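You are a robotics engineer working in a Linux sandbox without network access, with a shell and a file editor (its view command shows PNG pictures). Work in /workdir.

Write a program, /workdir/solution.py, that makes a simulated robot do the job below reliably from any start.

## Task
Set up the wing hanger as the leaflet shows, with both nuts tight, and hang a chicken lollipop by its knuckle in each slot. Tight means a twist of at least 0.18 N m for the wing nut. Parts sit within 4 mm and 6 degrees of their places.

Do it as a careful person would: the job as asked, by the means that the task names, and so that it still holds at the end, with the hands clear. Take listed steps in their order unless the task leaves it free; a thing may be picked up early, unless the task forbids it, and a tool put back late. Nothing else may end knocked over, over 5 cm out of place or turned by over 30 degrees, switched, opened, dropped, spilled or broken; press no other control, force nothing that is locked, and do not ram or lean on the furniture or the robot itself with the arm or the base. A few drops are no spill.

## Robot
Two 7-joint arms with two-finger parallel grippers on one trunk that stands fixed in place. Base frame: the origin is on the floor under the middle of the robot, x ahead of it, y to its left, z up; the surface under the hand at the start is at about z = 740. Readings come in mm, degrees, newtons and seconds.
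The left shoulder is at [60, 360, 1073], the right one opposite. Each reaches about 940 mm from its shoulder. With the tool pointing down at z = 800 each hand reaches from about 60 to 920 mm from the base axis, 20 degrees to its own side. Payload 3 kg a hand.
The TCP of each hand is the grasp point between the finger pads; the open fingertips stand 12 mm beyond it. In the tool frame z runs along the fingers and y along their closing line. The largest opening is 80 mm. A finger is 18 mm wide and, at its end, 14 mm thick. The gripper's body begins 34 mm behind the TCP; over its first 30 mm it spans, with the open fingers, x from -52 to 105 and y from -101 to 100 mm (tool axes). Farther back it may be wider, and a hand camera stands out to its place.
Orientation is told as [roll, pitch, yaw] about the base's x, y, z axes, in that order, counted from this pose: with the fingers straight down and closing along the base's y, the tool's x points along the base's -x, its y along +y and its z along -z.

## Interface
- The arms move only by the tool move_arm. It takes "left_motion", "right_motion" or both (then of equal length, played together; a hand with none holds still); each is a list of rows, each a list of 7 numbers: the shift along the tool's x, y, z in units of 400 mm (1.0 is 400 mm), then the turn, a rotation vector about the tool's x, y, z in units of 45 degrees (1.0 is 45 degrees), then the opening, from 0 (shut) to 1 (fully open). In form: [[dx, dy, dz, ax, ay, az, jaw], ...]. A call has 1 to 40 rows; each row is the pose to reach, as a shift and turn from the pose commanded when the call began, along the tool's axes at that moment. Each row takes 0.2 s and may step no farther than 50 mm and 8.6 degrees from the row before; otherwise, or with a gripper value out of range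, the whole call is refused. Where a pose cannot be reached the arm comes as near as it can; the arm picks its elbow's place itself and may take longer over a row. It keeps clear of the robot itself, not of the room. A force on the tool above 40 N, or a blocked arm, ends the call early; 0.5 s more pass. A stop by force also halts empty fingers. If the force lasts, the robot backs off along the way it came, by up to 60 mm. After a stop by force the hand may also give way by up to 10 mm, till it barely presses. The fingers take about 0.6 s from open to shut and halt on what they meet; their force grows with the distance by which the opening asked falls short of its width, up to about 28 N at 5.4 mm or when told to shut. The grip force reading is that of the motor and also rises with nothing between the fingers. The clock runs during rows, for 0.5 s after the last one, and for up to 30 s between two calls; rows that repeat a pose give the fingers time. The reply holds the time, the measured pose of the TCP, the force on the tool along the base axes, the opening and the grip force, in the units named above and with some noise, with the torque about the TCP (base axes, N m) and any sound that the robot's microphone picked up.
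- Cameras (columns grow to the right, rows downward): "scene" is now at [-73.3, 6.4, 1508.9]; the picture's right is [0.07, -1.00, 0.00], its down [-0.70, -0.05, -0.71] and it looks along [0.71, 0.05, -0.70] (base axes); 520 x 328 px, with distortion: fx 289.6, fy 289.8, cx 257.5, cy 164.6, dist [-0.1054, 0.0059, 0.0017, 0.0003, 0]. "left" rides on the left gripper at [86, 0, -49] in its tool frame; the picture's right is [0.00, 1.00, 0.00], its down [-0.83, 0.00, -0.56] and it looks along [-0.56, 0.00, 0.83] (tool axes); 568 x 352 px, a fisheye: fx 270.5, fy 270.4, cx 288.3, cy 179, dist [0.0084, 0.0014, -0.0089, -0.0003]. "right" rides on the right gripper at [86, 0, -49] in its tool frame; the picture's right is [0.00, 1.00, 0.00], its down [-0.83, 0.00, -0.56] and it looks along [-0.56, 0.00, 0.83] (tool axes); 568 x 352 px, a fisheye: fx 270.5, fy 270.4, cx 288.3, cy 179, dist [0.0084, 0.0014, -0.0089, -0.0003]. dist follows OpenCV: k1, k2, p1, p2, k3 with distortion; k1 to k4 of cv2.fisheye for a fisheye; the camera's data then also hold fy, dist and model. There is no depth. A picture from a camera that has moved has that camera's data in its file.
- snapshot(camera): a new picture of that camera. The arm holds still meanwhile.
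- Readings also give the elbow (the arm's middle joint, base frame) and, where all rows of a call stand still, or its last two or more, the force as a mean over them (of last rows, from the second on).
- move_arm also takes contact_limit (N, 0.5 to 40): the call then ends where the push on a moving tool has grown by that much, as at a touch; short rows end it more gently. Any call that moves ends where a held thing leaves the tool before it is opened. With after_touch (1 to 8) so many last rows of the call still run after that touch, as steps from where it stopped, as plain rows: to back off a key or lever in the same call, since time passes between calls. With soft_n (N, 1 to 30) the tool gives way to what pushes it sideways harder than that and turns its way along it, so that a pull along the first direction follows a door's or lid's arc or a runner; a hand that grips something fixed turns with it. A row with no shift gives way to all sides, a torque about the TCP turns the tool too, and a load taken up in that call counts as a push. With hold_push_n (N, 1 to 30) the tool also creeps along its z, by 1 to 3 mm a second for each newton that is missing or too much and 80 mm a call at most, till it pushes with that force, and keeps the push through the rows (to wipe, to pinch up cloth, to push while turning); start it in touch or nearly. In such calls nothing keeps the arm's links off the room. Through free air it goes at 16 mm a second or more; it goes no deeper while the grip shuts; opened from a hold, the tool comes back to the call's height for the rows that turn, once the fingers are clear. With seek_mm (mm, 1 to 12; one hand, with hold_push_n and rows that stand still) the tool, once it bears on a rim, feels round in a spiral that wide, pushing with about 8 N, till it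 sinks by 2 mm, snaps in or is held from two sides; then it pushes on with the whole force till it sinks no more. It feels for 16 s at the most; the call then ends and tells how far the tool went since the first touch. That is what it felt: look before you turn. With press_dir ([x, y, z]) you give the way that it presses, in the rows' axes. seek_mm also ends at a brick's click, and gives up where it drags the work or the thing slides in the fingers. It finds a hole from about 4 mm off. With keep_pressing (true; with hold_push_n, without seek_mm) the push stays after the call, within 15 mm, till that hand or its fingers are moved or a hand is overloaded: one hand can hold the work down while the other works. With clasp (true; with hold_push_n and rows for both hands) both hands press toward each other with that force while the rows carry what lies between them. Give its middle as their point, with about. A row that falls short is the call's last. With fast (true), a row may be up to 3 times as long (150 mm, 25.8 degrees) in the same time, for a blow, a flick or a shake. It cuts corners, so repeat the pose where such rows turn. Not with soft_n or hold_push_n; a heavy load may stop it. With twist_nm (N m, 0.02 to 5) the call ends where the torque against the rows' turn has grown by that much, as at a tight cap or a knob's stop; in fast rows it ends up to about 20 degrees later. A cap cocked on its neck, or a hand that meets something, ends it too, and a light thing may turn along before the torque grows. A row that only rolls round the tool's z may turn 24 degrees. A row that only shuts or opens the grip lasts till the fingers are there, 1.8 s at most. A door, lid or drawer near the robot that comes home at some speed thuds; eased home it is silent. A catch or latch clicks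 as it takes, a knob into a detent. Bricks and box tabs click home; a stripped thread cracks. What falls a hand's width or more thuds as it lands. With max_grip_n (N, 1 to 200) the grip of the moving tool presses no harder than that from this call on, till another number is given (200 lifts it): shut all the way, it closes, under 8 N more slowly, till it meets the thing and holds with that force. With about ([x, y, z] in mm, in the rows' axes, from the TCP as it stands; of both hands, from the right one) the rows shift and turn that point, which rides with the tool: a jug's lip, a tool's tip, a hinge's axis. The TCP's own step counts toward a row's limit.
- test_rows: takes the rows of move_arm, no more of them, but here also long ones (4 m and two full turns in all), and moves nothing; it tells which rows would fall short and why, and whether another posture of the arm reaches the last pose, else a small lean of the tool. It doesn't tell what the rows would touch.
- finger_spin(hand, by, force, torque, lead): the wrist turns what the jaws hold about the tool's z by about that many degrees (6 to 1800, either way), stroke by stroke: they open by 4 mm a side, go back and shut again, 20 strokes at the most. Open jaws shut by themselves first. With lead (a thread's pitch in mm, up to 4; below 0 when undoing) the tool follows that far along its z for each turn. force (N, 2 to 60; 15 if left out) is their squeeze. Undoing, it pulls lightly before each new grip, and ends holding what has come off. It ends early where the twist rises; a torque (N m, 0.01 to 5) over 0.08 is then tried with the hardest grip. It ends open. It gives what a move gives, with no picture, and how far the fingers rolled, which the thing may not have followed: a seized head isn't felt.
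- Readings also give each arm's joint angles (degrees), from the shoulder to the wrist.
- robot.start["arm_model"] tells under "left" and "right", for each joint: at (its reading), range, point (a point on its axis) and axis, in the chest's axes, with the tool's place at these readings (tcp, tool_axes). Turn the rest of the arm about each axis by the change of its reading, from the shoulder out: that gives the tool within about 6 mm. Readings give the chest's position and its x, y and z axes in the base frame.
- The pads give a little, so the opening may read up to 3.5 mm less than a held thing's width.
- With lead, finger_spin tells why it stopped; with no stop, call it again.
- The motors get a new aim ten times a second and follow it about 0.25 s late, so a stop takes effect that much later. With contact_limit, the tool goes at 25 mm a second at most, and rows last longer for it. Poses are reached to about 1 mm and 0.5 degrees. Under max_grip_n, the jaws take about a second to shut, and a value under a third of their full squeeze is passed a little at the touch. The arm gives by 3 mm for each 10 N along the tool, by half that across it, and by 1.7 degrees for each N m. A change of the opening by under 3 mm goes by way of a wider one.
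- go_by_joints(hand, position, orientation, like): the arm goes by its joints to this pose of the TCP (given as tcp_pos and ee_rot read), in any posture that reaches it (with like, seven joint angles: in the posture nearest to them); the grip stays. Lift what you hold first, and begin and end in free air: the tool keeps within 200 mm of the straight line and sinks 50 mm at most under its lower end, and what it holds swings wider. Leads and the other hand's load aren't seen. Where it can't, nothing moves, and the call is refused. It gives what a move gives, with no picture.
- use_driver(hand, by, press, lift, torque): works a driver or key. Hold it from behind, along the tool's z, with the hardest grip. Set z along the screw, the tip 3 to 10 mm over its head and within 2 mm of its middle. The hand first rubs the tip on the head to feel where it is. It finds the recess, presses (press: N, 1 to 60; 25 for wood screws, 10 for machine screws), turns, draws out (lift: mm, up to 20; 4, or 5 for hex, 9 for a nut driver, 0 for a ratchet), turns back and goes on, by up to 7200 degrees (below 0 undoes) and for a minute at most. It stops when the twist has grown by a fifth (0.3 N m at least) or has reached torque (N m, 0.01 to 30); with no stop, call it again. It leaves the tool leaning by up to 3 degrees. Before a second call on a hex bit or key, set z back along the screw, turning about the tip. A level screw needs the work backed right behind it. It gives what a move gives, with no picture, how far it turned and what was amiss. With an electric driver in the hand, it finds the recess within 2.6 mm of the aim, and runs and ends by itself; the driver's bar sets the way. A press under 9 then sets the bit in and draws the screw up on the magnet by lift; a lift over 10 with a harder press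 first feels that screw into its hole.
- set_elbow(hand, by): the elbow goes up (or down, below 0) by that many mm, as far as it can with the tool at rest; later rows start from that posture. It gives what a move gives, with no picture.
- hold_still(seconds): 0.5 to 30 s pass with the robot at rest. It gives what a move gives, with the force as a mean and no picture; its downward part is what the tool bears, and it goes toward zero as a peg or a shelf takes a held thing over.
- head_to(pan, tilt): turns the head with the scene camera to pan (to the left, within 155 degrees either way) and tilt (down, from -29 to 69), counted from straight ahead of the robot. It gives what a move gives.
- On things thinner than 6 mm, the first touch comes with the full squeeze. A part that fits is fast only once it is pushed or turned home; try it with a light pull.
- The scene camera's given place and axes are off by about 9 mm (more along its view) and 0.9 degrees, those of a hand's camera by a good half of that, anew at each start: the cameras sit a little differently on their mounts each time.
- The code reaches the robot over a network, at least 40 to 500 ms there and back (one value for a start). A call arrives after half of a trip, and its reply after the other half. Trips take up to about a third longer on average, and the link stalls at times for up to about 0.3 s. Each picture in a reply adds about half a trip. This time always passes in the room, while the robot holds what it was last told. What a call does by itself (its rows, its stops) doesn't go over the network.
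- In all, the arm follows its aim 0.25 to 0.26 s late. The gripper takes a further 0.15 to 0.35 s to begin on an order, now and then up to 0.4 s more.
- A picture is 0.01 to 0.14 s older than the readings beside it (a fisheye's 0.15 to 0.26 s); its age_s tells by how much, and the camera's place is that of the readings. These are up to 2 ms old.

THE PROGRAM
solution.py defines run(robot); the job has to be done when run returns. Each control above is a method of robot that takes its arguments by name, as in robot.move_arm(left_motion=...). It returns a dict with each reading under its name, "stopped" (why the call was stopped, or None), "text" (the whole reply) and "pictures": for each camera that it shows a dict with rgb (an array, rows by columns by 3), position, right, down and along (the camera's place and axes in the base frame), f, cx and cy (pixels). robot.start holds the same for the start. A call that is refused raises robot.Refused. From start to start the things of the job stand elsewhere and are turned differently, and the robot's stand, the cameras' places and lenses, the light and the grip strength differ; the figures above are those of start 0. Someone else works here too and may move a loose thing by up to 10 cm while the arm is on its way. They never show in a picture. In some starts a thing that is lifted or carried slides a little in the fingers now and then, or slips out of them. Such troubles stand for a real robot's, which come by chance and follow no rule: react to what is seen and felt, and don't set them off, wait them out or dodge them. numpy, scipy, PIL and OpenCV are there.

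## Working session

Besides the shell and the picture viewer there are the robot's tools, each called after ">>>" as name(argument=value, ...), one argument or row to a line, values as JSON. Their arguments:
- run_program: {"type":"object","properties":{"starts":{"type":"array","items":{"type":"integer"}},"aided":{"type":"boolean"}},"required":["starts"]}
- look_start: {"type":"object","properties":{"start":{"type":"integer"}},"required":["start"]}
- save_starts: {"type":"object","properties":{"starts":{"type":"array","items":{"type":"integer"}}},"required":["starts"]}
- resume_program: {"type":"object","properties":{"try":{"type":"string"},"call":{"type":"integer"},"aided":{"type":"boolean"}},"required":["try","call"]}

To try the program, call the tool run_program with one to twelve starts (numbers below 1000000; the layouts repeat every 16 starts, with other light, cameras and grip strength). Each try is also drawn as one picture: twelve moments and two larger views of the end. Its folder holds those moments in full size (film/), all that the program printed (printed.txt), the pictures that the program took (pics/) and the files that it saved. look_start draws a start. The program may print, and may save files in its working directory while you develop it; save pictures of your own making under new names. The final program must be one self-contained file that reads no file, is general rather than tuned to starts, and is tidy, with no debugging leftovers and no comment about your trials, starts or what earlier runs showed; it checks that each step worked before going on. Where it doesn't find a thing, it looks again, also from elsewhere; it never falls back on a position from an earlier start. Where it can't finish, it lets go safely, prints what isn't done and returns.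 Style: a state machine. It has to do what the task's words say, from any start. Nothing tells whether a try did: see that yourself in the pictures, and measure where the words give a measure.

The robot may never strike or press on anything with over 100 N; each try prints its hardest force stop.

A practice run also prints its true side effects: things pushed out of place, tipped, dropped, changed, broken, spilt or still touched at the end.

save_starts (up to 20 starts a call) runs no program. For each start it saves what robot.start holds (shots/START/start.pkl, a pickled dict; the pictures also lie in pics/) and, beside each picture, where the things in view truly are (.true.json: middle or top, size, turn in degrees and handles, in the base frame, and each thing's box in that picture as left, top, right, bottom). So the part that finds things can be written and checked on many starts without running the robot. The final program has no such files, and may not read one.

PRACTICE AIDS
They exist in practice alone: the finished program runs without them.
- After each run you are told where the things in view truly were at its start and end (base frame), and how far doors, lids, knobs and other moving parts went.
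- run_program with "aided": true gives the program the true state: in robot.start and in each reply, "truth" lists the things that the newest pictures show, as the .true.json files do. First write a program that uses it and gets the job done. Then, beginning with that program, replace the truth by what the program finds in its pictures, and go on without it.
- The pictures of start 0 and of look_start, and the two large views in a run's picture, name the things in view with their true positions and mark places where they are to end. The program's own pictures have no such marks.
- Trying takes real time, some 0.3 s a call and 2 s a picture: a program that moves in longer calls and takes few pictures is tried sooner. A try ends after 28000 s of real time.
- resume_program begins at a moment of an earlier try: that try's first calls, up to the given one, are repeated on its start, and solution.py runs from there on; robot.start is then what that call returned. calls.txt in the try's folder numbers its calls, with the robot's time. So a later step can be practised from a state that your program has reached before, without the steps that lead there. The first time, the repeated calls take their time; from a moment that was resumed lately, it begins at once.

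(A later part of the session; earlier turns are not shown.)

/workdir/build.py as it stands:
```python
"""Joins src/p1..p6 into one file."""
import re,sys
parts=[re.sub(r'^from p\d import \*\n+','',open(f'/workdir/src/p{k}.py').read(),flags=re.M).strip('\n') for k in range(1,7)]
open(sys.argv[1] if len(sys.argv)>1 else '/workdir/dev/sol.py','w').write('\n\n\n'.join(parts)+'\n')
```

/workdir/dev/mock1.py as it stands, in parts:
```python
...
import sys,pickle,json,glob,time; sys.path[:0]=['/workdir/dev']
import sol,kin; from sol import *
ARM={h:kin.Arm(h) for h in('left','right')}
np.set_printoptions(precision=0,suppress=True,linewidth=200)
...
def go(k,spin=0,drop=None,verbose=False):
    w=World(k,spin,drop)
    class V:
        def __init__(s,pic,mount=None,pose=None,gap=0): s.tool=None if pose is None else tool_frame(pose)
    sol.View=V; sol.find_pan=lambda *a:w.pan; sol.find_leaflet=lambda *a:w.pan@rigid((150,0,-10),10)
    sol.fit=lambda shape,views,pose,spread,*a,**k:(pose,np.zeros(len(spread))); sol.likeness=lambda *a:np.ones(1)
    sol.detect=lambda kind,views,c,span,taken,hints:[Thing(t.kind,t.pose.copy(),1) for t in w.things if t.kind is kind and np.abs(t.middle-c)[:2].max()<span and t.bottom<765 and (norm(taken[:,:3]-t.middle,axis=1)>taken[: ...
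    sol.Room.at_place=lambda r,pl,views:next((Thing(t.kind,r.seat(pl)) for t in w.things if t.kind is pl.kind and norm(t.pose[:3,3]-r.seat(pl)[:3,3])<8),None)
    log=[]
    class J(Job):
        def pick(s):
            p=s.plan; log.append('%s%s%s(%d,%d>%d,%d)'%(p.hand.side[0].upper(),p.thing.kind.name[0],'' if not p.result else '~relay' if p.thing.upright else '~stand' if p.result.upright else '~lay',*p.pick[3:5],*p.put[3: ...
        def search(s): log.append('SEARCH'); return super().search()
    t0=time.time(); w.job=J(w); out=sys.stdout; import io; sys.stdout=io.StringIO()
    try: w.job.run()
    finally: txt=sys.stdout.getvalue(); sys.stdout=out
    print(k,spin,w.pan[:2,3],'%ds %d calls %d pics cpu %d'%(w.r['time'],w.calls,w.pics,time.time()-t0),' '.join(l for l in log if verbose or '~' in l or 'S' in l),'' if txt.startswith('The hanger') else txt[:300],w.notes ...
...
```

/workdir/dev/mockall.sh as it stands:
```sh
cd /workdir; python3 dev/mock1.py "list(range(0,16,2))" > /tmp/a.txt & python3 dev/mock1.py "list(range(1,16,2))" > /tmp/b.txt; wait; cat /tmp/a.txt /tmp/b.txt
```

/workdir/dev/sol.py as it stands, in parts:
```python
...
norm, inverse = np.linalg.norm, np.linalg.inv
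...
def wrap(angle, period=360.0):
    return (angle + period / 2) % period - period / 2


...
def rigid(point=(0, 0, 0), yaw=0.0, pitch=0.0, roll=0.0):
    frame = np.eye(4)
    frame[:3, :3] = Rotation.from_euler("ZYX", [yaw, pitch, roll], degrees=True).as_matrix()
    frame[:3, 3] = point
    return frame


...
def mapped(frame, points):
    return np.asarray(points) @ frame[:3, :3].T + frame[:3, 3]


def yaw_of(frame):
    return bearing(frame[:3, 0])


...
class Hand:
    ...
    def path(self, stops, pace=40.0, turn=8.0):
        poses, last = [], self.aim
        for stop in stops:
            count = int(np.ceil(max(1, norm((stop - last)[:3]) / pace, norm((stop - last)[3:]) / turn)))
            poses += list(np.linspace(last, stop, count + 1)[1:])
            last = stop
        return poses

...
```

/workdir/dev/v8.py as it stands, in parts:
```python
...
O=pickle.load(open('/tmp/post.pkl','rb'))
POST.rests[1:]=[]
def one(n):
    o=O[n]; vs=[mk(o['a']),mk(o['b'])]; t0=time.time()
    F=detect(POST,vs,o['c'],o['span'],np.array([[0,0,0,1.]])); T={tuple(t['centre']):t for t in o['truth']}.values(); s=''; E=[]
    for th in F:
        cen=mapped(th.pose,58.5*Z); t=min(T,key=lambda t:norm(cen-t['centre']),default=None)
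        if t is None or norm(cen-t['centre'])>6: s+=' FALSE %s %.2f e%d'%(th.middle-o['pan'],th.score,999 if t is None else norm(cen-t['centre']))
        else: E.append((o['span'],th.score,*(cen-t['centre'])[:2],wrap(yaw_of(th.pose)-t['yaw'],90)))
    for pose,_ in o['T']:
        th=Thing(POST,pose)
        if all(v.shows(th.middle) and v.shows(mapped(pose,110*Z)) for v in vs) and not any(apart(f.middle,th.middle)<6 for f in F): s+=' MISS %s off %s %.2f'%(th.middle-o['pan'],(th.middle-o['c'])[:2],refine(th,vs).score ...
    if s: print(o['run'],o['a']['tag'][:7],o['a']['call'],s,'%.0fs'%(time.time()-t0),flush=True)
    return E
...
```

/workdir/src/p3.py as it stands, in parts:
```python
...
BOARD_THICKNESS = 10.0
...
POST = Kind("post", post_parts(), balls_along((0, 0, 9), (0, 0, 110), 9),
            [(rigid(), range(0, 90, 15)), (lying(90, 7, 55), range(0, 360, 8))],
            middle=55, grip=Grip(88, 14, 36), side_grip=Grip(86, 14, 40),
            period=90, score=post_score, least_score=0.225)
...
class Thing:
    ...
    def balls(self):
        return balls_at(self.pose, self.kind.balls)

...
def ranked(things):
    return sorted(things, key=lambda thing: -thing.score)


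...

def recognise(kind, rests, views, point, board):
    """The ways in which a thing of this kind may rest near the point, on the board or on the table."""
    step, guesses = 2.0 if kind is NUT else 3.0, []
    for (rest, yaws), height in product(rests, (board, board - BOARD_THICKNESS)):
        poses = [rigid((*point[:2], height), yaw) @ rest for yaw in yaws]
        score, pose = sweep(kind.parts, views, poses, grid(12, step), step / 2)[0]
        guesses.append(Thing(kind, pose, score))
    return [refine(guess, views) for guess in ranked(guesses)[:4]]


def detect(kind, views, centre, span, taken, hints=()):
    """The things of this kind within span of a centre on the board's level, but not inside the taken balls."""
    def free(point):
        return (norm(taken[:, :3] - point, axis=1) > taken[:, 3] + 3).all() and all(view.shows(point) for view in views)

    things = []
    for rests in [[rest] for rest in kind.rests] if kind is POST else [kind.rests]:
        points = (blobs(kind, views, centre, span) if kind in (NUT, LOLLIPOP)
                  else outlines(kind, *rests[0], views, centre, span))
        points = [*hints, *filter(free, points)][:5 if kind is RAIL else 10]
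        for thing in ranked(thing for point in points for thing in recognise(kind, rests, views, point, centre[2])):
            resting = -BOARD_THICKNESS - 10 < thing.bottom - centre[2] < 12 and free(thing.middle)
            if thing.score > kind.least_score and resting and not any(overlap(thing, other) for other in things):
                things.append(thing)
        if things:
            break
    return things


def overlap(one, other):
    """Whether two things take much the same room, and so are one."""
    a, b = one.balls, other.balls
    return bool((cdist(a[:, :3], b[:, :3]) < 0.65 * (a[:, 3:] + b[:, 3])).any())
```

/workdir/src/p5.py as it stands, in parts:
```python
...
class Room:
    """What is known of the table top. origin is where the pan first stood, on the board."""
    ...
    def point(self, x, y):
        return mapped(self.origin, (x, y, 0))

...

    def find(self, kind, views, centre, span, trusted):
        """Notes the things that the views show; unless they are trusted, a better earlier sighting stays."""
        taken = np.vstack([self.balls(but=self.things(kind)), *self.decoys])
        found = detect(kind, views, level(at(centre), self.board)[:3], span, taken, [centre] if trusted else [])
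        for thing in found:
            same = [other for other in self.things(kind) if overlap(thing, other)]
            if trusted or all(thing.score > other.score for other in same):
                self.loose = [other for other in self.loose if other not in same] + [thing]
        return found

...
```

```bash
cd /workdir; python3 - <<'E'
import sys; sys.path.insert(0,'dev'); from ed import sub
sub('src/p3.py',"def recognise(kind, rests, views, point, board):","def recognise(kind, rests, views, point, floors):",
'may rest near the point, on the board or on the table."""','may rest near the point, at any of the heights of the floors."""',
"product(rests, (board, board - BOARD_THICKNESS))","product(rests, floors)",
"def detect(kind, views, centre, span, taken, hints=()):","def detect(kind, views, centre, span, taken, floors, hints=()):",
'''but not inside the taken balls."""''','''but not inside the taken balls.

    floors tells at which heights a thing may rest at a point. Lying posts are sought only where none stands.
    """''',
"        for thing in ranked(thing for point in points for thing in recognise(kind, rests, views, point, centre[2])):\n",
"        for thing in ranked(sum((recognise(kind, rests, views, point, floors(point)) for point in points), [])):\n",
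"< 0.65 * (a[:, 3:] + b[:, 3])).any())","< (1.3 if one.kind is POST else 0.65) * (a[:, 3:] + b[:, 3])).any())")
sub('src/p5.py',"span, taken, [centre] if trusted else [])","span, taken, self.floors, [centre] * trusted)",
'''    def find(self''','''    def floors(self, point):
        """The heights at which a thing may rest at a point: in the pan, else on the board or on the table."""
        in_pan = (np.abs(mapped(inverse(self.pan), point)[:2]) < (60, 145)).all()
        return [self.board + 4] if in_pan else [self.board, self.board - BOARD_THICKNESS]

    def find(self''')
sub('dev/v8.py',"    F=detect(POST,vs,o['c'],o['span'],np.array([[0,0,0,1.]]));","    R=Room(); R.origin=R.pan=rigid(o['pan']); F=detect(POST,vs,o['c'],o['span'],np.array([[0,0,0,1.]]),R.floors);",
"        else: E.append","        elif norm((cen-t['centre'])[:2])>2 or abs(wrap(yaw_of(th.pose)-t['yaw'],90))>4: s+=' OFF %s %s %d %.2f'%(th.middle-o['pan'],cen-t['centre'],wrap(yaw_of(th.pose)-t['yaw'],90),th.score)\n        else: E.append","POST.rests[1:]=[]","from sol import *\nPOST.rests[1:]=[]")
sub('dev/mock1.py',"span,taken,hints:","span,taken,floors,hints:")
E
python3 build.py; cd dev; time python3 v8.py
```

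```text
017_start18 examine 66  OFF [ 22.9 214.9  55. ] [-2.1 -0.1  0.5] 0 0.30 3s
019_start35 recover 101  FALSE [-38.  216.8  45. ] 0.26 e11 MISS [-45.  214.6  54.8] off [-0.4  1.4] 0.33 4s
019_start35 search  136  FALSE [-226.9  272.    55. ] 0.24 e190 6s
019_start35 search  250  FALSE [ -78.7 -362.5   55. ] 0.24 e250 4s
019_start38 recover 149  FALSE [-101.9 -180.8   45. ] 0.23 e116 6s
019_start38 search  198  FALSE [-138.7 -200.3   55. ] 0.27 e157 4s
019_start40 search  151  FALSE [ -14.9 -332.6   45. ] 0.24 e208 6s
019_start40 recover 174  OFF [   2.2 -126.2   59. ] [ 2.2 -1.2  0.5] 0 0.40 6s
019_start45 survey  37  FALSE [-149.4  106.6   55. ] 0.27 e150 6s
40 27 [0.25 0.3  0.34 0.34 0.35 0.36] [0.56 0.31 0.37] [1.39 0.9  0.86]
170 59 [0.23 0.27 0.27 0.27 0.28 0.3 ] [0.66 0.66 0.71] [1.82 1.64 3.07]
real	3m18.296s
user	6m28.960s
sys	0m1.244s
```

```bash
cd /workdir; wc -l src/*.py; cat build.py; cat solution.py; cat dev/main.py
```

```text
  104 src/p1.py
  268 src/p2.py
  298 src/p3.py
  175 src/p4.py
  305 src/p5.py
  424 src/p6.py
 1574 total
"""Joins src/p1..p6 into one file."""
import re,sys
parts=[re.sub(r'^from p\d import \*\n+','',open(f'/workdir/src/p{k}.py').read(),flags=re.M).strip('\n') for k in range(1,7)]
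open(sys.argv[1] if len(sys.argv)>1 else '/workdir/dev/sol.py','w').write('\n\n\n'.join(parts)+'\n')
import sys, traceback; sys.path.insert(0,'/workdir/dev')
import main as m, part
def run(robot):
    out=sys.stdout; sys.stdout=open('log.txt','w',buffering=1)
    try: j=m.run(robot,part.Part); print('undone',[p.name for p in j.room.places if not p.filled][:2],'setbacks',j.setbacks,file=out)
    except Exception: traceback.print_exc(file=sys.stdout); print('CRASH',file=out)
    sys.stdout=out
"""Dev-only: runs the job with logging against the truth (the job itself never reads it)."""
import sys,time; sys.path[:0]=['/workdir/dev']
import sol; from sol import *
from rec import Rec
NM={'post':('hanger post',58.5),'rail':('slotted rail',11),'nut':('wing nut',10),'lollipop':('chicken lollipop',42)}
def f1(x): return '['+' '.join('%.1f'%v for v in np.ravel(x))+']'
class Logged(Job):
    def __init__(s,robot):
        super().__init__(robot); robot.job=s; s.all={}
        for st in State:
            if st is not State.DONE: setattr(s,st.name.lower(),s.wrap(st.name.lower()))
    def wrap(s,n):
        f=getattr(s,n)
        def g():
            s.robot.tag=n+' '+s.place.name
            if n not in('choose',): print('%.0fs [%d] %s'%(s.robot.last['time'],s.robot.calls,n.upper()),s.place.name if n in('examine','search') else '',s.desc() if n=='pick' else '')
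            s.before(n); r=f(); s.after(n); return r
        return g
    def before(s,n): pass
    def desc(s):
        p=s.plan; return '%s %s %s > %s cost %.0f'%(p.hand.side,'' if not p.result else 'relay' if p.thing.upright else 'stand' if p.result.upright else 'lay',f1(p.pick),f1(p.put),p.cost)
    def true(s,kind,pose,T=None):
        nm,h=NM[kind.name]; c=mapped(pose,h*Z); T=[t for t in (s.robot.truth if T is None else T) if t['name']==nm]
        if not T: return None,None
        t=min(T,key=lambda t:norm(c-t['centre'])); return t,c-t['centre']
    def err(s,th):
        t,e=s.true(th.kind,th.pose)
        if t is None: return ''
        return 'err %s'%f1(e)+(' dyaw %.1f'%wrap(yaw_of(th.pose)-t['yaw'],th.kind.period) if th.kind.period and th.upright else '')+(' tilt %d/%d'%(tilt_of(th.pose),t['tilt']) if t['tilt']>1 or tilt_of(th.pose)>2 else '')
    def after(s,n):
        r=s.room
        if n=='calibrate': print('  pan',f1(r.pan[:3,3]),'%.2f'%yaw_of(r.pan),[f1(h.mount) for h in s.hands],'leaflet',len(r.fixtures))
        if n=='survey':
            for k in FIRST_LOOKS: print('  ',k.name,[(int(t.middle[0]-r.pan[0,3]),int(t.middle[1]-r.pan[1,3]),round(float(t.score),2))+(() if t.upright else ('L%d'%bearing(t.pose[:3,2]),)) for t in r.things(k)])
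        if n=='examine': print('   score %.2f'%s.examined.score,s.err(s.examined))
        if n=='tighten': print('   twist %.2f'%s.place.twist)
def run(robot,cls=Logged):
    robot=Rec(robot); j=cls(robot); r=j.room; a0,h0,s0=r.at_place,r.hanger_in,sol.slide_in_hand
    def at_place(place,views):
        th=a0(place,views); k=place.kind; seat=r.seat(place); sh=[KNUCKLE] if k is LOLLIPOP else k.shape; t,e=j.true(k,seat)
        print('   at',k.name,'NO' if th is None else 'like %.2f miss %s'%(likeness(sh,views,th.pose)[0],f1(th.pose[:3,3]-seat[:3,3])),'' if t is None else 'true %s tilt %d'%(f1(-e),t['tilt'])); return th
    def hanger_in(views,kind):
        p=h0(views,kind); T=[t for t in robot.truth if t['name'] in('drip pan','slotted rail') and abs(t['centre'][0]-p[0,3])<40]
        print('   hanger',len(views),'kept' if p is r.pan else 'moved '+f1((p-r.pan)[:2,3]),'%.1f'%yaw_of(p),' '.join('%s err %s'%(t['name'][-4:],f1(p[:2,3]-t['centre'][:2])) for t in T)); return p
    def slide_in_hand(L,view):
        m=s0(L,view); t,e=j.true(L.kind,view.tool@L.pose); c=mapped(L.pose,NM[L.kind.name][1]*Z)
        print('   in hand:','' if m[0,3]==0 else 'SLID %s ry %.1f'%(f1(mapped(m,c)-c),Rotation.from_matrix(m[:3,:3]).as_rotvec(degrees=True)[1]),'' if t is None else 'true %s tilt %d'%(f1(-e@view.tool[:3,:3]),t['tilt'])); return m
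    r.at_place,r.hanger_in,sol.slide_in_hand=at_place,hanger_in,slide_in_hand
    try: j.run()
    finally: sol.slide_in_hand=s0
    print('END %.0fs'%robot.last['time'],'calls',robot.calls,'pics',robot.n,'setbacks',j.setbacks); return j
```

```bash
cd /workdir; cat src/p1.py src/p2.py
```

```text
"""Sets up the wing hanger and hangs a chicken lollipop in each of its slots.

The work is a state machine (class Job). Things are found by fitting the edges of simple models to the pictures
of the hand cameras, which are first calibrated on the drip pan. Lengths are in mm and angles in degrees.
The pose of a thing is a 4 x 4 matrix. The pose of a hand is [x, y, z, yaw, pitch, roll]; its yaw is not wrapped,
so that it also tells how far the wrist is wound.
"""
from dataclasses import dataclass
from enum import Enum, auto
from itertools import product

import cv2
import numpy as np
from scipy.interpolate import CubicSpline
from scipy.spatial.distance import cdist
from scipy.spatial.transform import Rotation

cv2.setNumThreads(1)


# ---------------------------------------------------------------------------------------------------- geometry

Z = np.array([0.0, 0.0, 1.0])
DOWN = np.diag([-1.0, 1.0, -1.0, 1.0])
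norm, inverse = np.linalg.norm, np.linalg.inv


def unit(vector):
    return vector / (norm(vector, axis=-1, keepdims=True) + 1e-9)


def wrap(angle, period=360.0):
    return (angle + period / 2) % period - period / 2


def heading(yaw):
    return np.array([np.cos(np.radians(yaw)), np.sin(np.radians(yaw)), 0.0])


def bearing(vector):
    return np.degrees(np.arctan2(vector[1], vector[0]))


def apart(a, b):
    """The level distance between two points."""
    return norm(a[:2] - b[:2])


def grid(span, step):
    """Level shifts on a square grid of the given half width."""
    line = np.arange(-(span // step), span // step + 1) * step
    return np.stack(np.meshgrid(line, line, [0.0], indexing="ij"), -1).reshape(-1, 3)


def rigid(point=(0, 0, 0), yaw=0.0, pitch=0.0, roll=0.0):
    frame = np.eye(4)
    frame[:3, :3] = Rotation.from_euler("ZYX", [yaw, pitch, roll], degrees=True).as_matrix()
    frame[:3, 3] = point
    return frame


def nudge(change):
    """The rigid motion of a shift and a rotation vector."""
    frame = np.eye(4)
    frame[:3, :3] = cv2.Rodrigues(np.radians(change[3:6]))[0]
    frame[:3, 3] = change[:3]
    return frame


def mapped(frame, points):
    return np.asarray(points) @ frame[:3, :3].T + frame[:3, 3]


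def yaw_of(frame):
    return bearing(frame[:3, 0])


def tilt_of(frame):
    return np.degrees(np.arccos(np.clip(frame[2, 2], -1, 1)))


def at(point, yaw=0.0, pitch=0.0, roll=0.0):
    return np.array([*point, yaw, pitch, roll], float)


def moved(pose, shift):
    return pose + at(shift)


def up(pose, rise):
    return moved(pose, rise * Z)


def level(pose, z):
    return up(pose, z - pose[2])


def tool_frame(pose):
    return rigid(pose[:3], *pose[3:]) @ DOWN


def tool_pose(frame, near_yaw):
    yaw, pitch, roll = Rotation.from_matrix((frame @ DOWN)[:3, :3]).as_euler("ZYX", degrees=True)
    return at(frame[:3, 3], near_yaw + wrap(yaw - near_yaw), pitch, roll)
from p1 import *


# ---------------------------------------------------------------------------------------------------- pictures

GAMMA = 2.2
FAINT_EDGE = 0.15


def sample(image, pixels):
    flat = np.ascontiguousarray(pixels, np.float32).reshape(-1, 2)
    padded = np.concatenate([flat, np.zeros((-len(flat) % 1024, 2), np.float32)]).reshape(-1, 1024, 2)
    found = cv2.remap(image, padded, None, cv2.INTER_LINEAR, borderMode=cv2.BORDER_REPLICATE)
    return found.reshape(-1, *image.shape[2:])[:len(flat)].reshape(*pixels.shape[:-1], *image.shape[2:])


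def tone_of(rgb):
    """Brightness, redness and yellowness, scaled so that their noise is alike."""
    rgb = rgb.astype(np.float32)
    light = np.sqrt(cv2.GaussianBlur(rgb, (0, 0), 0.6).mean(2) + 4)
    log = np.log(cv2.GaussianBlur(rgb, (0, 0), 0.8) + 20)
    return np.dstack([light / 4, 2.5 * (log[..., 0] - log[..., 1]), 2.0 * (log[..., 1] - log[..., 2])])


class View:
    """One picture with its camera and, for a hand camera, the hand whose fingers hide a part of it."""

    def __init__(self, picture, mount=np.zeros(6), hand_pose=None, gap=0.0):
        self.rgb = np.asarray(picture["rgb"], np.uint8)
        self.size = np.array(self.rgb.shape[1::-1])
        self.focal = np.array([picture["f"], picture["fy"]])
        self.middle = np.array([picture["cx"], picture["cy"]])
        self.dist = np.array(picture["dist"], float)
        self.fisheye = picture["model"] == "fisheye"
        self.tool = None if hand_pose is None else tool_frame(hand_pose)
        self.gap = gap
        left, _, right = np.linalg.svd(np.array([picture["right"], picture["down"], picture["along"]], float).T)
        self.told = rigid(picture["position"])
        self.told[:3, :3] = left @ right
        self.remount(mount)
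        self.tone = tone_of(self.rgb)
        self.linear = (self.rgb.astype(np.float32) / 255) ** GAMMA
        self.flows = {}

    def remount(self, mount):
        """Corrects the camera's told place by how it really sits on its mount."""
        frame = self.told @ nudge(mount)
        self.eye, self.axes = frame[:3, 3], frame[:3, :3]

    def project(self, points):
        q, k = (points - self.eye) @ self.axes, self.dist
        if self.fisheye:
            r = np.hypot(q[..., 0], q[..., 1]) + 1e-9
            angle = np.minimum(np.arctan2(r, q[..., 2]), 1.4)
            s = angle * angle
            image = q[..., :2] * (angle * (1 + s * (k[0] + s * (k[1] + s * (k[2] + s * k[3])))) / r)[..., None]
        else:
            x, y = np.moveaxis(q[..., :2] / np.maximum(q[..., 2:], 1.0), -1, 0)
            s = np.minimum(x * x + y * y, 2.0)
            gain = 1 + s * (k[0] + s * (k[1] + s * k[4]))
            image = np.stack([x * gain + 2 * k[2] * x * y + k[3] * (s + 2 * x * x),
                              y * gain + k[2] * (s + 2 * y * y) + 2 * k[3] * x * y], -1)
        return image * self.focal + self.middle

    def shows(self, points):
        """Which of the points lie in the picture and not behind a finger."""
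        pixels = self.project(points)
        shown = ((pixels > 3) & (pixels < self.size - 4)).all(-1)
        if self.fisheye:
            shown &= norm(pixels - self.middle, axis=-1) < self.focal[0] - 3
        if self.tool is not None:
            eye, local = mapped(inverse(self.tool), self.eye), mapped(inverse(self.tool), points)
            for x in (10.0, 0.0, -10.0):
                part = (x - eye[0]) / np.minimum(local[..., 0] - eye[0], -1e-6)
                y = np.abs(eye[1] + part * (local[..., 1] - eye[1])) - self.gap / 2
                z = eye[2] + part * (local[..., 2] - eye[2])
                shown &= ~((part < 1) & (z < 13.5) & (y > -1) & (y < 15.5 + 1.1 * np.maximum(0, -z)))
        return shown

    def flow(self, blur):
        """The way that edges run at each pixel, as a doubled angle whose length is near 1 on a clear edge."""
        if blur not in self.flows:
            dx = cv2.Sobel(self.tone, cv2.CV_32F, 1, 0, scale=0.25)
            dy = cv2.Sobel(self.tone, cv2.CV_32F, 0, 1, scale=0.25)
            xx, yy, xy = (dx * dx).sum(2), (dy * dy).sum(2), (dx * dy).sum(2)
            flow = np.dstack([xx - yy, 2 * xy]) / (xx + yy + FAINT_EDGE ** 2)[..., None]
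            self.flows[blur] = cv2.GaussianBlur(flow, (0, 0), blur) if blur else flow
        return self.flows[blur]

    def trace(self, pixels, normals, signs, reach):
        """How far along each normal the nearest edge lies, and how clear it is."""
        def profile(image, offsets):
            line = pixels[:, None] + offsets[..., None] * normals[:, None]
            return sum(sample(image, line + side * (normals[:, None, ::-1] * [1, -1])) for side in (-1, 0, 1)) / 3

        steps = np.arange(-reach - 1.5, reach + 1.6, 0.5)
        tone = profile(self.tone, steps)
        change = tone[:, 4:] - tone[:, :-4]
        strength = np.where(signs[:, None] == 0, norm(change, axis=2), signs[:, None] * change[..., 0])
        steps, inner = steps[3:-3], strength[:, 1:-1]
        peaks = np.maximum(inner, 0) * ((inner >= strength[:, :-2]) & (inner > strength[:, 2:]))
        best = (peaks * np.exp(-(steps / reach) ** 2)).argmax(1)
        clear = peaks[np.arange(len(best)), best] ** 2

        fine = np.arange(-2.5, 2.6, 0.5)
        light = profile(self.linear, steps[best, None] + fine)
        change = light[:, 2:] - light[:, :-2]
        rise = np.maximum(0, (change * change[:, 3:6].sum(1, keepdims=True)).sum(2))
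        rise = np.maximum(0, rise - 0.4 * rise.max(1, keepdims=True)) + 1e-10
        return steps[best] + rise @ fine[1:-1] / rise.sum(1), clear / (clear + FAINT_EDGE ** 2)


# ---------------------------------------------------------------------------------------------------- edge models
# A shape is a list of parts. A part tells the points of its contour as seen from an eye, their tangents, and
# their signs: +1 where the picture gets brighter outward, -1 where it gets darker, 0 where that is not known.

class Edges:
    """Points on straight edges, each given with the normals of the two faces that meet there."""

    def __init__(self, rows):
        self.points, self.tangents, self.one, self.other, self.signs, self.creases = map(np.array, zip(*rows))

    def seen(self, eye):
        rays = unit(eye - self.points)
        one, other = (rays * self.one).sum(1) > 0.03, (rays * self.other).sum(1) > 0.03
        keep = (one != other) | (one & other & self.creases)
        return self.points[keep], (self.tangents * np.where(one, 1, -1)[:, None])[keep], self.signs[keep]


class Cone:
    def __init__(self, r0, z0, r1, z1, count):
        part = np.tile((np.arange(count) + 0.5) / count, 2)
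        self.r, self.z, self.slope = r0 + (r1 - r0) * part, z0 + (z1 - z0) * part, (r0 - r1) / (z1 - z0)
        self.side = np.repeat([1, -1], count)

    def seen(self, eye):
        cosine = (self.r - self.slope * (eye[2] - self.z)) / (norm(eye[:2]) + 1e-9)
        angle = np.arctan2(eye[1], eye[0]) + self.side * np.arccos(np.clip(cosine, -1, 1))
        outward = np.stack([np.cos(angle), np.sin(angle), 0 * angle], 1)
        points = outward * self.r[:, None] + self.z[:, None] * Z
        keep = np.abs(cosine) < 0.95
        return points[keep], unit(np.cross(eye - points, outward + self.slope * Z))[keep], np.zeros(keep.sum())


class Bulb:
    """A convex body of revolution, given by radii at heights."""

    def __init__(self, heights, radii, count):
        self.z = np.linspace(heights[0], heights[-1], 60)
        self.r = CubicSpline(heights, radii)(self.z)
        self.angle = np.arange(count) * 2 * np.pi / count

    def seen(self, eye):
        ray = eye - self.z.mean() * Z
        across = unit(np.cross(ray, [0.3, 0.1, 1.0]))
        outward = np.outer(np.cos(self.angle), across) + np.outer(np.sin(self.angle), np.cross(unit(ray), across))
        normals = outward + unit(ray) * self.r.max() / norm(ray)
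        i = (np.outer(norm(normals[:, :2], axis=1), self.r) + np.outer(normals[:, 2], self.z)).argmax(1)
        points = unit(normals * [1, 1, 0]) * self.r[i, None] + self.z[i, None] * Z
        return points, np.cross(unit(ray), outward), np.zeros(len(points))


class Placed:
    """A whole shape as a part of a larger one."""

    def __init__(self, shape, pose):
        self.shape, self.pose = shape, pose

    def seen(self, eye):
        eye = mapped(inverse(self.pose), eye)
        points, tangents, signs = map(np.concatenate, zip(*(part.seen(eye) for part in self.shape)))
        return mapped(self.pose, points), tangents @ self.pose[:3, :3].T, signs


def edge(a, b, one, other, step, sign, crease):
    count = max(1, round(norm(b - a) / step))
    return [(a + (b - a) * (i + 0.5) / count, unit(b - a), one, other, sign, crease) for i in range(count)]


def face(corners, z, step, sign=0):
    """The edges of a top face whose corners run anticlockwise."""
    points = [np.array([x, y, z], float) for x, y in corners]
    return [row for a, b in zip(points, points[1:] + points[:1]) for row in edge(a, b, Z, Z, step, sign, True)]


def prism(corners, low, high, step, sign=0, crease=False):
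    """The edges of an upright prism; with crease also those between two faces that are both in view."""
    points = [np.array([x, y, 0], float) for x, y in corners]
    sides = list(zip(points, points[1:] + points[:1]))
    walls = [unit(np.cross(b - a, Z)) for a, b in sides]
    rows = []
    for i, (a, b) in enumerate(sides):
        rows += edge(a + high * Z, b + high * Z, Z, walls[i], step, sign, crease)
        rows += edge(a + high * Z, a + low * Z, walls[i], walls[i - 1], step, sign, crease)
        rows += edge(a + low * Z, b + low * Z, walls[i], -Z, step, sign, crease)
    return rows


def rectangle(dx, dy, y=0.0):
    return [(-dx / 2, y - dy / 2), (dx / 2, y - dy / 2), (dx / 2, y + dy / 2), (-dx / 2, y + dy / 2)]


def circle(radius, count, y=0.0):
    return [(radius * np.cos(a), y + radius * np.sin(a)) for a in np.arange(count) * 2 * np.pi / count]


# ---------------------------------------------------------------------------------------------------- fitting

def contour(shape, view, pose):
    """The points of the shape's contour that the view shows, with their pixels, normals and signs."""
    points, tangents, signs = Placed(shape, pose).seen(view.eye)
    keep = view.shows(points)
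    points, pixels = points[keep], view.project(points[keep])
    along = unit(view.project(points + 0.2 * tangents[keep]) - pixels)
    return points, pixels, along[:, ::-1] * [-1, 1], signs[keep]


def likeness(shape, views, pose, shifts=np.zeros((1, 3)), blur=0):
    """How well the edges in the views follow the shape (1 at best), for the pose moved by each of the shifts."""
    total, count = np.zeros(len(shifts)), 10
    for view in views:
        points, _, normals, _ = contour(shape, view, pose)
        if len(points):
            wanted = np.stack([normals[:, 0] ** 2 - normals[:, 1] ** 2, 2 * normals[:, 0] * normals[:, 1]], 1)
            found = sample(view.flow(blur), view.project(points + shifts[:, None]))
            total += found.reshape(len(shifts), -1) @ wanted.ravel()
            count += len(points)
    return total / count


def fit(shape, views, pose, spread, reaches=(5, 4, 3, 2, 2, 1.5), pivot=None):
    """Moves the pose till the shape's edges lie on those of the views; gives the pose and the change made.

    spread tells how far each of three shifts and three turns about the pivot is likely to be off. Six more
    numbers do the same for the mount of the camera, which is then fitted too.
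    """
    pivot = rigid(pose[:3, 3]) if pivot is None else pivot
    change, free = np.zeros(len(spread)), np.flatnonzero(spread)
    prior = np.diag(1 / np.array(spread, float)[free] ** 2)

    def motion(change):
        if len(change) > 6:
            for view in views:
                view.remount(change[6:])
        return pivot @ nudge(change) @ inverse(pivot)

    def misses(change, marks):
        move = motion(change)
        return np.concatenate([((view.project(mapped(move, points)) - targets) * normals).sum(1)
                               for view, points, targets, normals in marks])

    for reach in reaches:
        move, marks, clarity = motion(change), [], []
        for view in views:
            points, pixels, normals, signs = contour(shape, view, move @ pose)
            if len(points):
                offsets, clear = view.trace(pixels, normals, signs, reach)
                marks.append((view, mapped(inverse(move), points), pixels + offsets[:, None] * normals, normals))
                clarity += list(clear)
        if not marks:
            break
        miss, step = misses(change, marks), np.zeros(len(free))
        slopes = np.array([misses(change + 0.01 * np.eye(len(change))[i], marks) - miss for i in free]) / 0.01
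        for scale in np.maximum(reach / np.array([1, 2, 3, 3, 4]), 0.5):
            weighted = slopes * clarity / (1 + ((miss + step @ slopes) / scale) ** 2) ** 2
            step = -np.linalg.solve(weighted @ slopes.T + prior, weighted @ miss + prior @ change[free])
        change[free] += step
    return motion(change) @ pose, change
```

```bash
cd /workdir; cat src/p3.py
```

```text
from p2 import *


# ---------------------------------------------------------------------------------------------------- the things

POST_Y, SLOT_YS = 125.0, (69.0, 23.0, -23.0, -69.0)
BOARD_THICKNESS = 10.0
UPRIGHT = 25.0


def pan_shape():
    sockets = [row for y, (size, sign) in product((POST_Y, -POST_Y), ((22.5, -1), (15.3, 1)))
               for row in face(rectangle(size, size, y), 32.2, 3.8, sign)]
    return [Edges(prism(rectangle(130, 300), 1.5, 18, 7, sign=1) + sockets)]


def post_parts():
    shaft = [row for row in prism(rectangle(13.7, 13.7), 0, 100, 5, crease=True) if 30 < row[0][2] < 100]
    top = face(rectangle(13.7, 13.7), 100, 2.7) + face(circle(3, 8), 117, 9)
    return [[Edges(shaft)], [Edges(top), Cone(3, 102, 3, 116, 7)]]


def rail_shape():
    cuts = [-93.0] + [y + side * 5.4 for y in SLOT_YS[::-1] for side in (-1, 1)] + [93.0]
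    half = [(21.8, -140)]
    for a, b in zip(cuts[::2], cuts[1::2]):
        half += [(21.8, a), (39.4, a), (44, a + 4.6), (44, b - 4.6), (39.4, b), (21.8, b)]
    half += [(21.8, 140)]
    holes = face(circle(4.3, 8, POST_Y), 4, 9) + face(circle(4.3, 8, -POST_Y), 4, 9)
    return [Placed([Edges(prism(half + [(-x, -y) for x, y in half], 0, 4, 6) + holes)], rigid(yaw=90))]


def nut_shape():
    outline = [(7.6, 3), (10.1, 4), (16.3, 10.4), (16.3, 17.3), (14.3, 20.3), (10.3, 20.3), (8, 17.9), (6.5, 10.5)]
    wing = [Edges([row for row in prism(outline, -1.8, 1.8, 2.2, crease=True) if row[0][0] > 7.3 or row[0][1] > 10.5])]
    foot = [row for row in prism(circle(8, 20), 0, 1, 9, crease=True) if row[0][2] == 0]
    top = [row for row in prism(circle(6.9, 18), 9, 11, 9, crease=True) if row[0][2] == 11 and abs(row[0][1]) > 1.5]
    return [Edges(foot + top + face(circle(3.3, 9), 11, 9)), Cone(8, 0, 6.9, 11, 4),
            Placed(wing, rigid(roll=90)), Placed(wing, rigid(yaw=180, roll=90))]


PAN_SHAPE = pan_shape()
MEAT = Bulb((0, 3, 9, 15, 22, 30, 37, 41), (11.5, 14.9, 17.3, 17.7, 16.8, 13.6, 8.7, 5), 28)
KNUCKLE = Bulb((66.5, 69.5, 75, 80.5, 84), (4.2, 7.5, 9, 7.8, 3.8), 20)
LEAFLET_SHEET = rigid(pitch=-62) @ rigid((150, 0, 0))
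LEAFLET_SHAPE = [Placed([Edges(face(rectangle(300, 420), 0, 14, -1))], LEAFLET_SHEET)]


def balls_along(a, b, radius):
    """Overlapping balls (x, y, z, radius) from one point to another."""
    return np.linspace((*a, radius), (*b, radius), 2 + int(norm(np.subtract(b, a)) / (1.2 * radius)))


def balls_at(pose, balls):
    return np.c_[mapped(pose, balls[:, :3]), balls[:, 3]]


PAN_BALLS = np.vstack([balls_along((-60, y, 11), (60, y, 11), 8) for y in (-146, 146)]
                      + [balls_along((x, -146, 11), (x, 146, 11), 8) for x in (-61, 61)]
                      + [balls_along((0, y, 10), (0, y, 20), 16) for y in (-POST_Y, POST_Y)])
LEAFLET_BALLS = balls_at(LEAFLET_SHEET, np.vstack([balls_along((x, -195, -12), (x, 195, -12), 24)
                                                   for x in range(-140, 141, 28)]))


def lying(tilt, height, middle, spin=0.0):
    """A pose of rest with the thing's axis tilted toward x and its middle over the origin."""
    return rigid((-middle * np.sin(np.radians(tilt)), 0, height), 0, tilt) @ rigid(yaw=spin)


def colour_step(views, rich, pale, weights, share=50):
    """By how much the given share of the rich points at least is more strongly coloured than the pale ones."""
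    steps = []
    for view in views:
        a, b = (sample(view.tone, view.project(points))[view.shows(points)] @ weights for points in (rich, pale))
        if len(a) and len(b):
            steps.append(np.percentile(a, 100 - share) - np.median(b))
    return np.mean(steps) if steps else 0.0


def post_score(views, pose):
    """A post mirrors what is around it, so its shaft may be faint. Lying, it is a bar that ends on all sides."""
    shaft, top = (likeness(part, views, pose)[0] for part in POST.parts)
    if tilt_of(pose) < UPRIGHT:
        return min(shaft + 0.1, top)
    bar = np.linspace((0, 0, 10), (0, 0, 90), 9) - (7, 0, 0)
    around = [bar + (10, 17, 0), bar + (10, -17, 0), bar / 4 - (0, 0, 32), bar / 4 + (0, 0, 126)]
    tones = [np.median([sample(view.tone, view.project(mapped(pose, points))) for view in views], (0, 1))
             for points in (bar, *around)]
    return min(shaft, top, 0.5 * norm(tones[1:] - tones[0], axis=1).min())


def rail_score(views, pose):
    return likeness(RAIL.shape, views, pose)[0]


def nut_score(views, pose):
    """A nut is greyer than what it lies on."""
    around = mapped(pose, 9 * Z) + [(x, y, -8) for x, y in circle(27, 16)]
    metal = mapped(pose, [(0, 0, 3), (0, 0, 7), (11, 0, 9), (-11, 0, 9), (12.5, 0, 15), (-12.5, 0, 15)])
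    return likeness(NUT.shape, views, pose)[0] + 0.2 * np.clip(colour_step(views, around, metal, [0, 1, 1], 75), -1, 0.6)


def lollipop_score(views, pose):
    """A lollipop has red meat and a pale knuckle, where a drumette is of one colour."""
    meat = mapped(pose, [(x, y, 14) for x, y in circle(8, 8)])
    knuckle = mapped(pose, [(x, y, 76) for x, y in circle(4, 6)])
    return likeness(LOLLIPOP.shape, views, pose)[0] + 0.3 * min(colour_step(views, meat, knuckle, [-0.7, 1, 1]), 1.5)


@dataclass(eq=False)
class Grip:
    height: float            # of the grasp point over the thing's foot
    width: float             # between the shut jaws
    opening: float           # of the jaws before and after


@dataclass(eq=False)
class Kind:
    """What is known of a kind of thing. Its z runs up from its foot; the jaws close on it along its y."""
    name: str
    parts: list              # of its shape, each of which has to show
    balls: np.ndarray        # the room that it takes
    rests: list              # the ways it can rest on a level surface, each with the yaws worth trying
    middle: float            # the height of the point that stands out in a picture
    grip: Grip               # when it stands
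    side_grip: Grip          # when it lies
    period: float            # the turn after which it is the same again; 0 if it is round
    score: object            # tells how well views show it in a pose
    least_score: float       # that counts as seeing it

    @property
    def shape(self):
        return sum(self.parts, [])


POST = Kind("post", post_parts(), balls_along((0, 0, 9), (0, 0, 110), 9),
            [(rigid(), range(0, 90, 15)), (lying(90, 7, 55), range(0, 360, 8))],
            middle=55, grip=Grip(88, 14, 36), side_grip=Grip(86, 14, 40),
            period=90, score=post_score, least_score=0.225)
RAIL = Kind("rail", [rail_shape()],
            np.vstack([balls_along((-x, y, z), (x, y, z), 10)
                       for x, y, z in ((85, -36, 4), (132, -13, 4), (132, 13, 4), (85, 36, 4), (40, 0, 13))]),
            [(rigid(), range(0, 180, 5))],
            middle=4, grip=Grip(19.5, 10, 36), side_grip=None,
            period=180, score=rail_score, least_score=0.4)
NUT = Kind("nut", [nut_shape()], balls_along((-8, 0, 10), (8, 0, 10), 10),
           [(rigid(), range(0, 180, 15))] + [(lying(tilt, height, 9, spin), range(0, 360, 15))
                                             for tilt, height, spin in ((96, 8, 77), (96, 8, 103), (117, 10.5, 90))],
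           middle=9, grip=Grip(23.5, 3.5, 28), side_grip=Grip(14, 31, 48),
           period=180, score=nut_score, least_score=0.31)
LOLLIPOP = Kind("lollipop", [[MEAT, Cone(4, 43, 4, 66, 8), KNUCKLE]],
                np.array([(0, 0, 18, 18), (0, 0, 42, 8), (0, 0, 58, 6), (0, 0, 75, 9)]),
                [(rigid(), [0]), (lying(99, 20.9, 18), range(0, 360, 6))],
                middle=18, grip=Grip(79, 16.5, 34), side_grip=Grip(75, 17, 36),
                period=0, score=lollipop_score, least_score=0.81)
MEAT_GRIP = Grip(19, 34, 54)


@dataclass(eq=False)
class Thing:
    kind: Kind
    pose: np.ndarray
    score: float = 0.0

    @property
    def middle(self):
        return mapped(self.pose, self.kind.middle * Z)

    @property
    def upright(self):
        return tilt_of(self.pose) < UPRIGHT

    @property
    def balls(self):
        return balls_at(self.pose, self.kind.balls)

    @property
    def bottom(self):
        return (self.balls[:, 2] - self.balls[:, 3]).min()

    def seen_from(self, frame):
        return Thing(self.kind, inverse(frame) @ self.pose, self.score)

    def carried_by(self, frame):
        return Thing(self.kind, frame @ self.pose, self.score)


# ---------------------------------------------------------------------------------------------------- finding

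def find_pan(view, centre, span):
    """The pose of the dark oblong within span of the centre that best matches the pan, or None."""
    light = np.log(cv2.GaussianBlur(view.rgb, (0, 0), 1).mean(2, dtype=np.float32) + 8)
    places = grid(span, 10) + centre + 10 * Z
    inside = grid(40, 20) * [1, 3, 0]
    sides = [np.linspace(a, b, 7) for a, b in (((-85, -130, 0), (-85, 130, 0)), ((90, -130, 0), (90, 130, 0)),
                                               ((-50, 170, 0), (50, 170, 0)), ((-50, -170, 0), (50, -170, 0)))]
    best, pose = 0.3, None
    for yaw in range(-90, 90, 6):
        dark, *around = (sample(light, view.project(places[:, None] + mapped(rigid(yaw=yaw), points))).mean(1)
                         for points in (inside, *sides))
        contrast = (np.min(around, 0) + np.mean(around, 0)) / 2 - dark
        if contrast.max() > best:
            best, pose = contrast.max(), rigid(places[contrast.argmax()] - 10 * Z, yaw)
    return None if pose is None else fit(PAN_SHAPE, [view], pose, [15, 15, 0, 0, 0, 5])[0]


def find_leaflet(view, seen_pan, pan):
    """The pose of the leaflet, or None. The view is first turned till the pan that it shows is in its true place."""
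    seen, true = (unit((pose[:3, 3] - view.eye) @ view.axes) for pose in (seen_pan, pan))
    view.remount(np.r_[0, 0, 0, np.degrees(np.cross(seen, true))])
    poses = [pan @ rigid((170, 30, -BOARD_THICKNESS), yaw) for yaw in range(-30, 31, 3)]
    score, pose = sweep([LEAFLET_SHAPE], [view], poses, grid(150, 6), 1.5)[0]
    return pose if score > 0.15 else None


def sweep(parts, views, poses, shifts, blur):
    """Each of the poses at the shift that suits it best, with its likeness; the best come first."""
    found = []
    for pose in poses:
        scores = np.min([likeness(part, views, pose, shifts, blur) for part in parts], 0)
        found.append((scores.max(), rigid(shifts[scores.argmax()]) @ pose))
    return sorted(found, key=lambda guess: -guess[0])


def blobs(kind, views, centre, span):
    """Places around the centre where something of a nut's or a lollipop's size stands out in all views."""
    step, window, least = (1.5, 31, 0.15) if kind is NUT else (3.0, 41, 0.3)
    points = grid(span + 40, step) + centre + (kind.middle - 4) * Z
    points = points.reshape(round(np.sqrt(len(points))), -1, 3)
    maps = []
    for view in views:
        rgb = sample(view.rgb, view.project(points))
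        odd = tone_of(rgb) - tone_of(cv2.medianBlur(rgb, window))
        salience = np.minimum(norm(odd, axis=2), 1.0) if kind is NUT else odd[..., 1]
        maps.append(cv2.GaussianBlur(salience * view.shows(points), (0, 0), 3.5))
    salience = np.min(maps, 0)
    peaks = (salience == cv2.dilate(salience, np.ones((13, 13)))) & (salience > least)
    peaks &= np.abs(points - centre)[..., :2].max(2) <= span
    return points[peaks][np.argsort(-salience[peaks])]


def outlines(kind, rest, yaws, views, centre, span):
    """Places around the centre where the edges in the views suggest a post or the rail, the likeliest first."""
    step, used = (3, views) if kind is POST and tilt_of(rest) < UPRIGHT else (5, views[:1])
    best = [sweep(kind.parts, used, [rigid(tile, yaw) @ rest for yaw in yaws], grid(30, step), step / 2)[0]
            for tile in grid(span + 29, 60) + centre]
    return [thing.middle for thing in ranked(Thing(kind, pose, score) for score, pose in best)]


def ranked(things):
    return sorted(things, key=lambda thing: -thing.score)


def refine(thing, views):
    """The thing, fitted to the views and scored. A standing post shows its height badly, so that stays."""
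    kind = thing.kind
    lean = 6.0 if kind is RAIL or not thing.upright else 0.0
    rise = 0.0 if kind is POST and thing.upright else 4.0
    pose, _ = fit(kind.shape, views, thing.pose, [4, 4, rise, lean, lean, 8], pivot=rigid(thing.middle))
    return Thing(kind, pose, kind.score(views, pose))


def recognise(kind, rests, views, point, floors):
    """The ways in which a thing of this kind may rest near the point, at any of the heights of the floors."""
    step, guesses = 2.0 if kind is NUT else 3.0, []
    for (rest, yaws), height in product(rests, floors):
        poses = [rigid((*point[:2], height), yaw) @ rest for yaw in yaws]
        score, pose = sweep(kind.parts, views, poses, grid(12, step), step / 2)[0]
        guesses.append(Thing(kind, pose, score))
    return [refine(guess, views) for guess in ranked(guesses)[:4]]


def detect(kind, views, centre, span, taken, floors, hints=()):
    """The things of this kind within span of a centre on the board's level, but not inside the taken balls.

    floors tells at which heights a thing may rest at a point. Lying posts are sought only where none stands.
    """
    def free(point):
        return (norm(taken[:, :3] - point, axis=1) > taken[:, 3] + 3).all() and all(view.shows(point) for view in views)

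    things = []
    for rests in [[rest] for rest in kind.rests] if kind is POST else [kind.rests]:
        points = (blobs(kind, views, centre, span) if kind in (NUT, LOLLIPOP)
                  else outlines(kind, *rests[0], views, centre, span))
        points = [*hints, *filter(free, points)][:5 if kind is RAIL else 10]
        for thing in ranked(sum((recognise(kind, rests, views, point, floors(point)) for point in points), [])):
            resting = -BOARD_THICKNESS - 10 < thing.bottom - centre[2] < 12 and free(thing.middle)
            if thing.score > kind.least_score and resting and not any(overlap(thing, other) for other in things):
                things.append(thing)
        if things:
            break
    return things


def overlap(one, other):
    """Whether two things take much the same room, and so are one."""
    a, b = one.balls, other.balls
    return bool((cdist(a[:, :3], b[:, :3]) < (1.3 if one.kind is POST else 0.65) * (a[:, 3:] + b[:, 3])).any())
```

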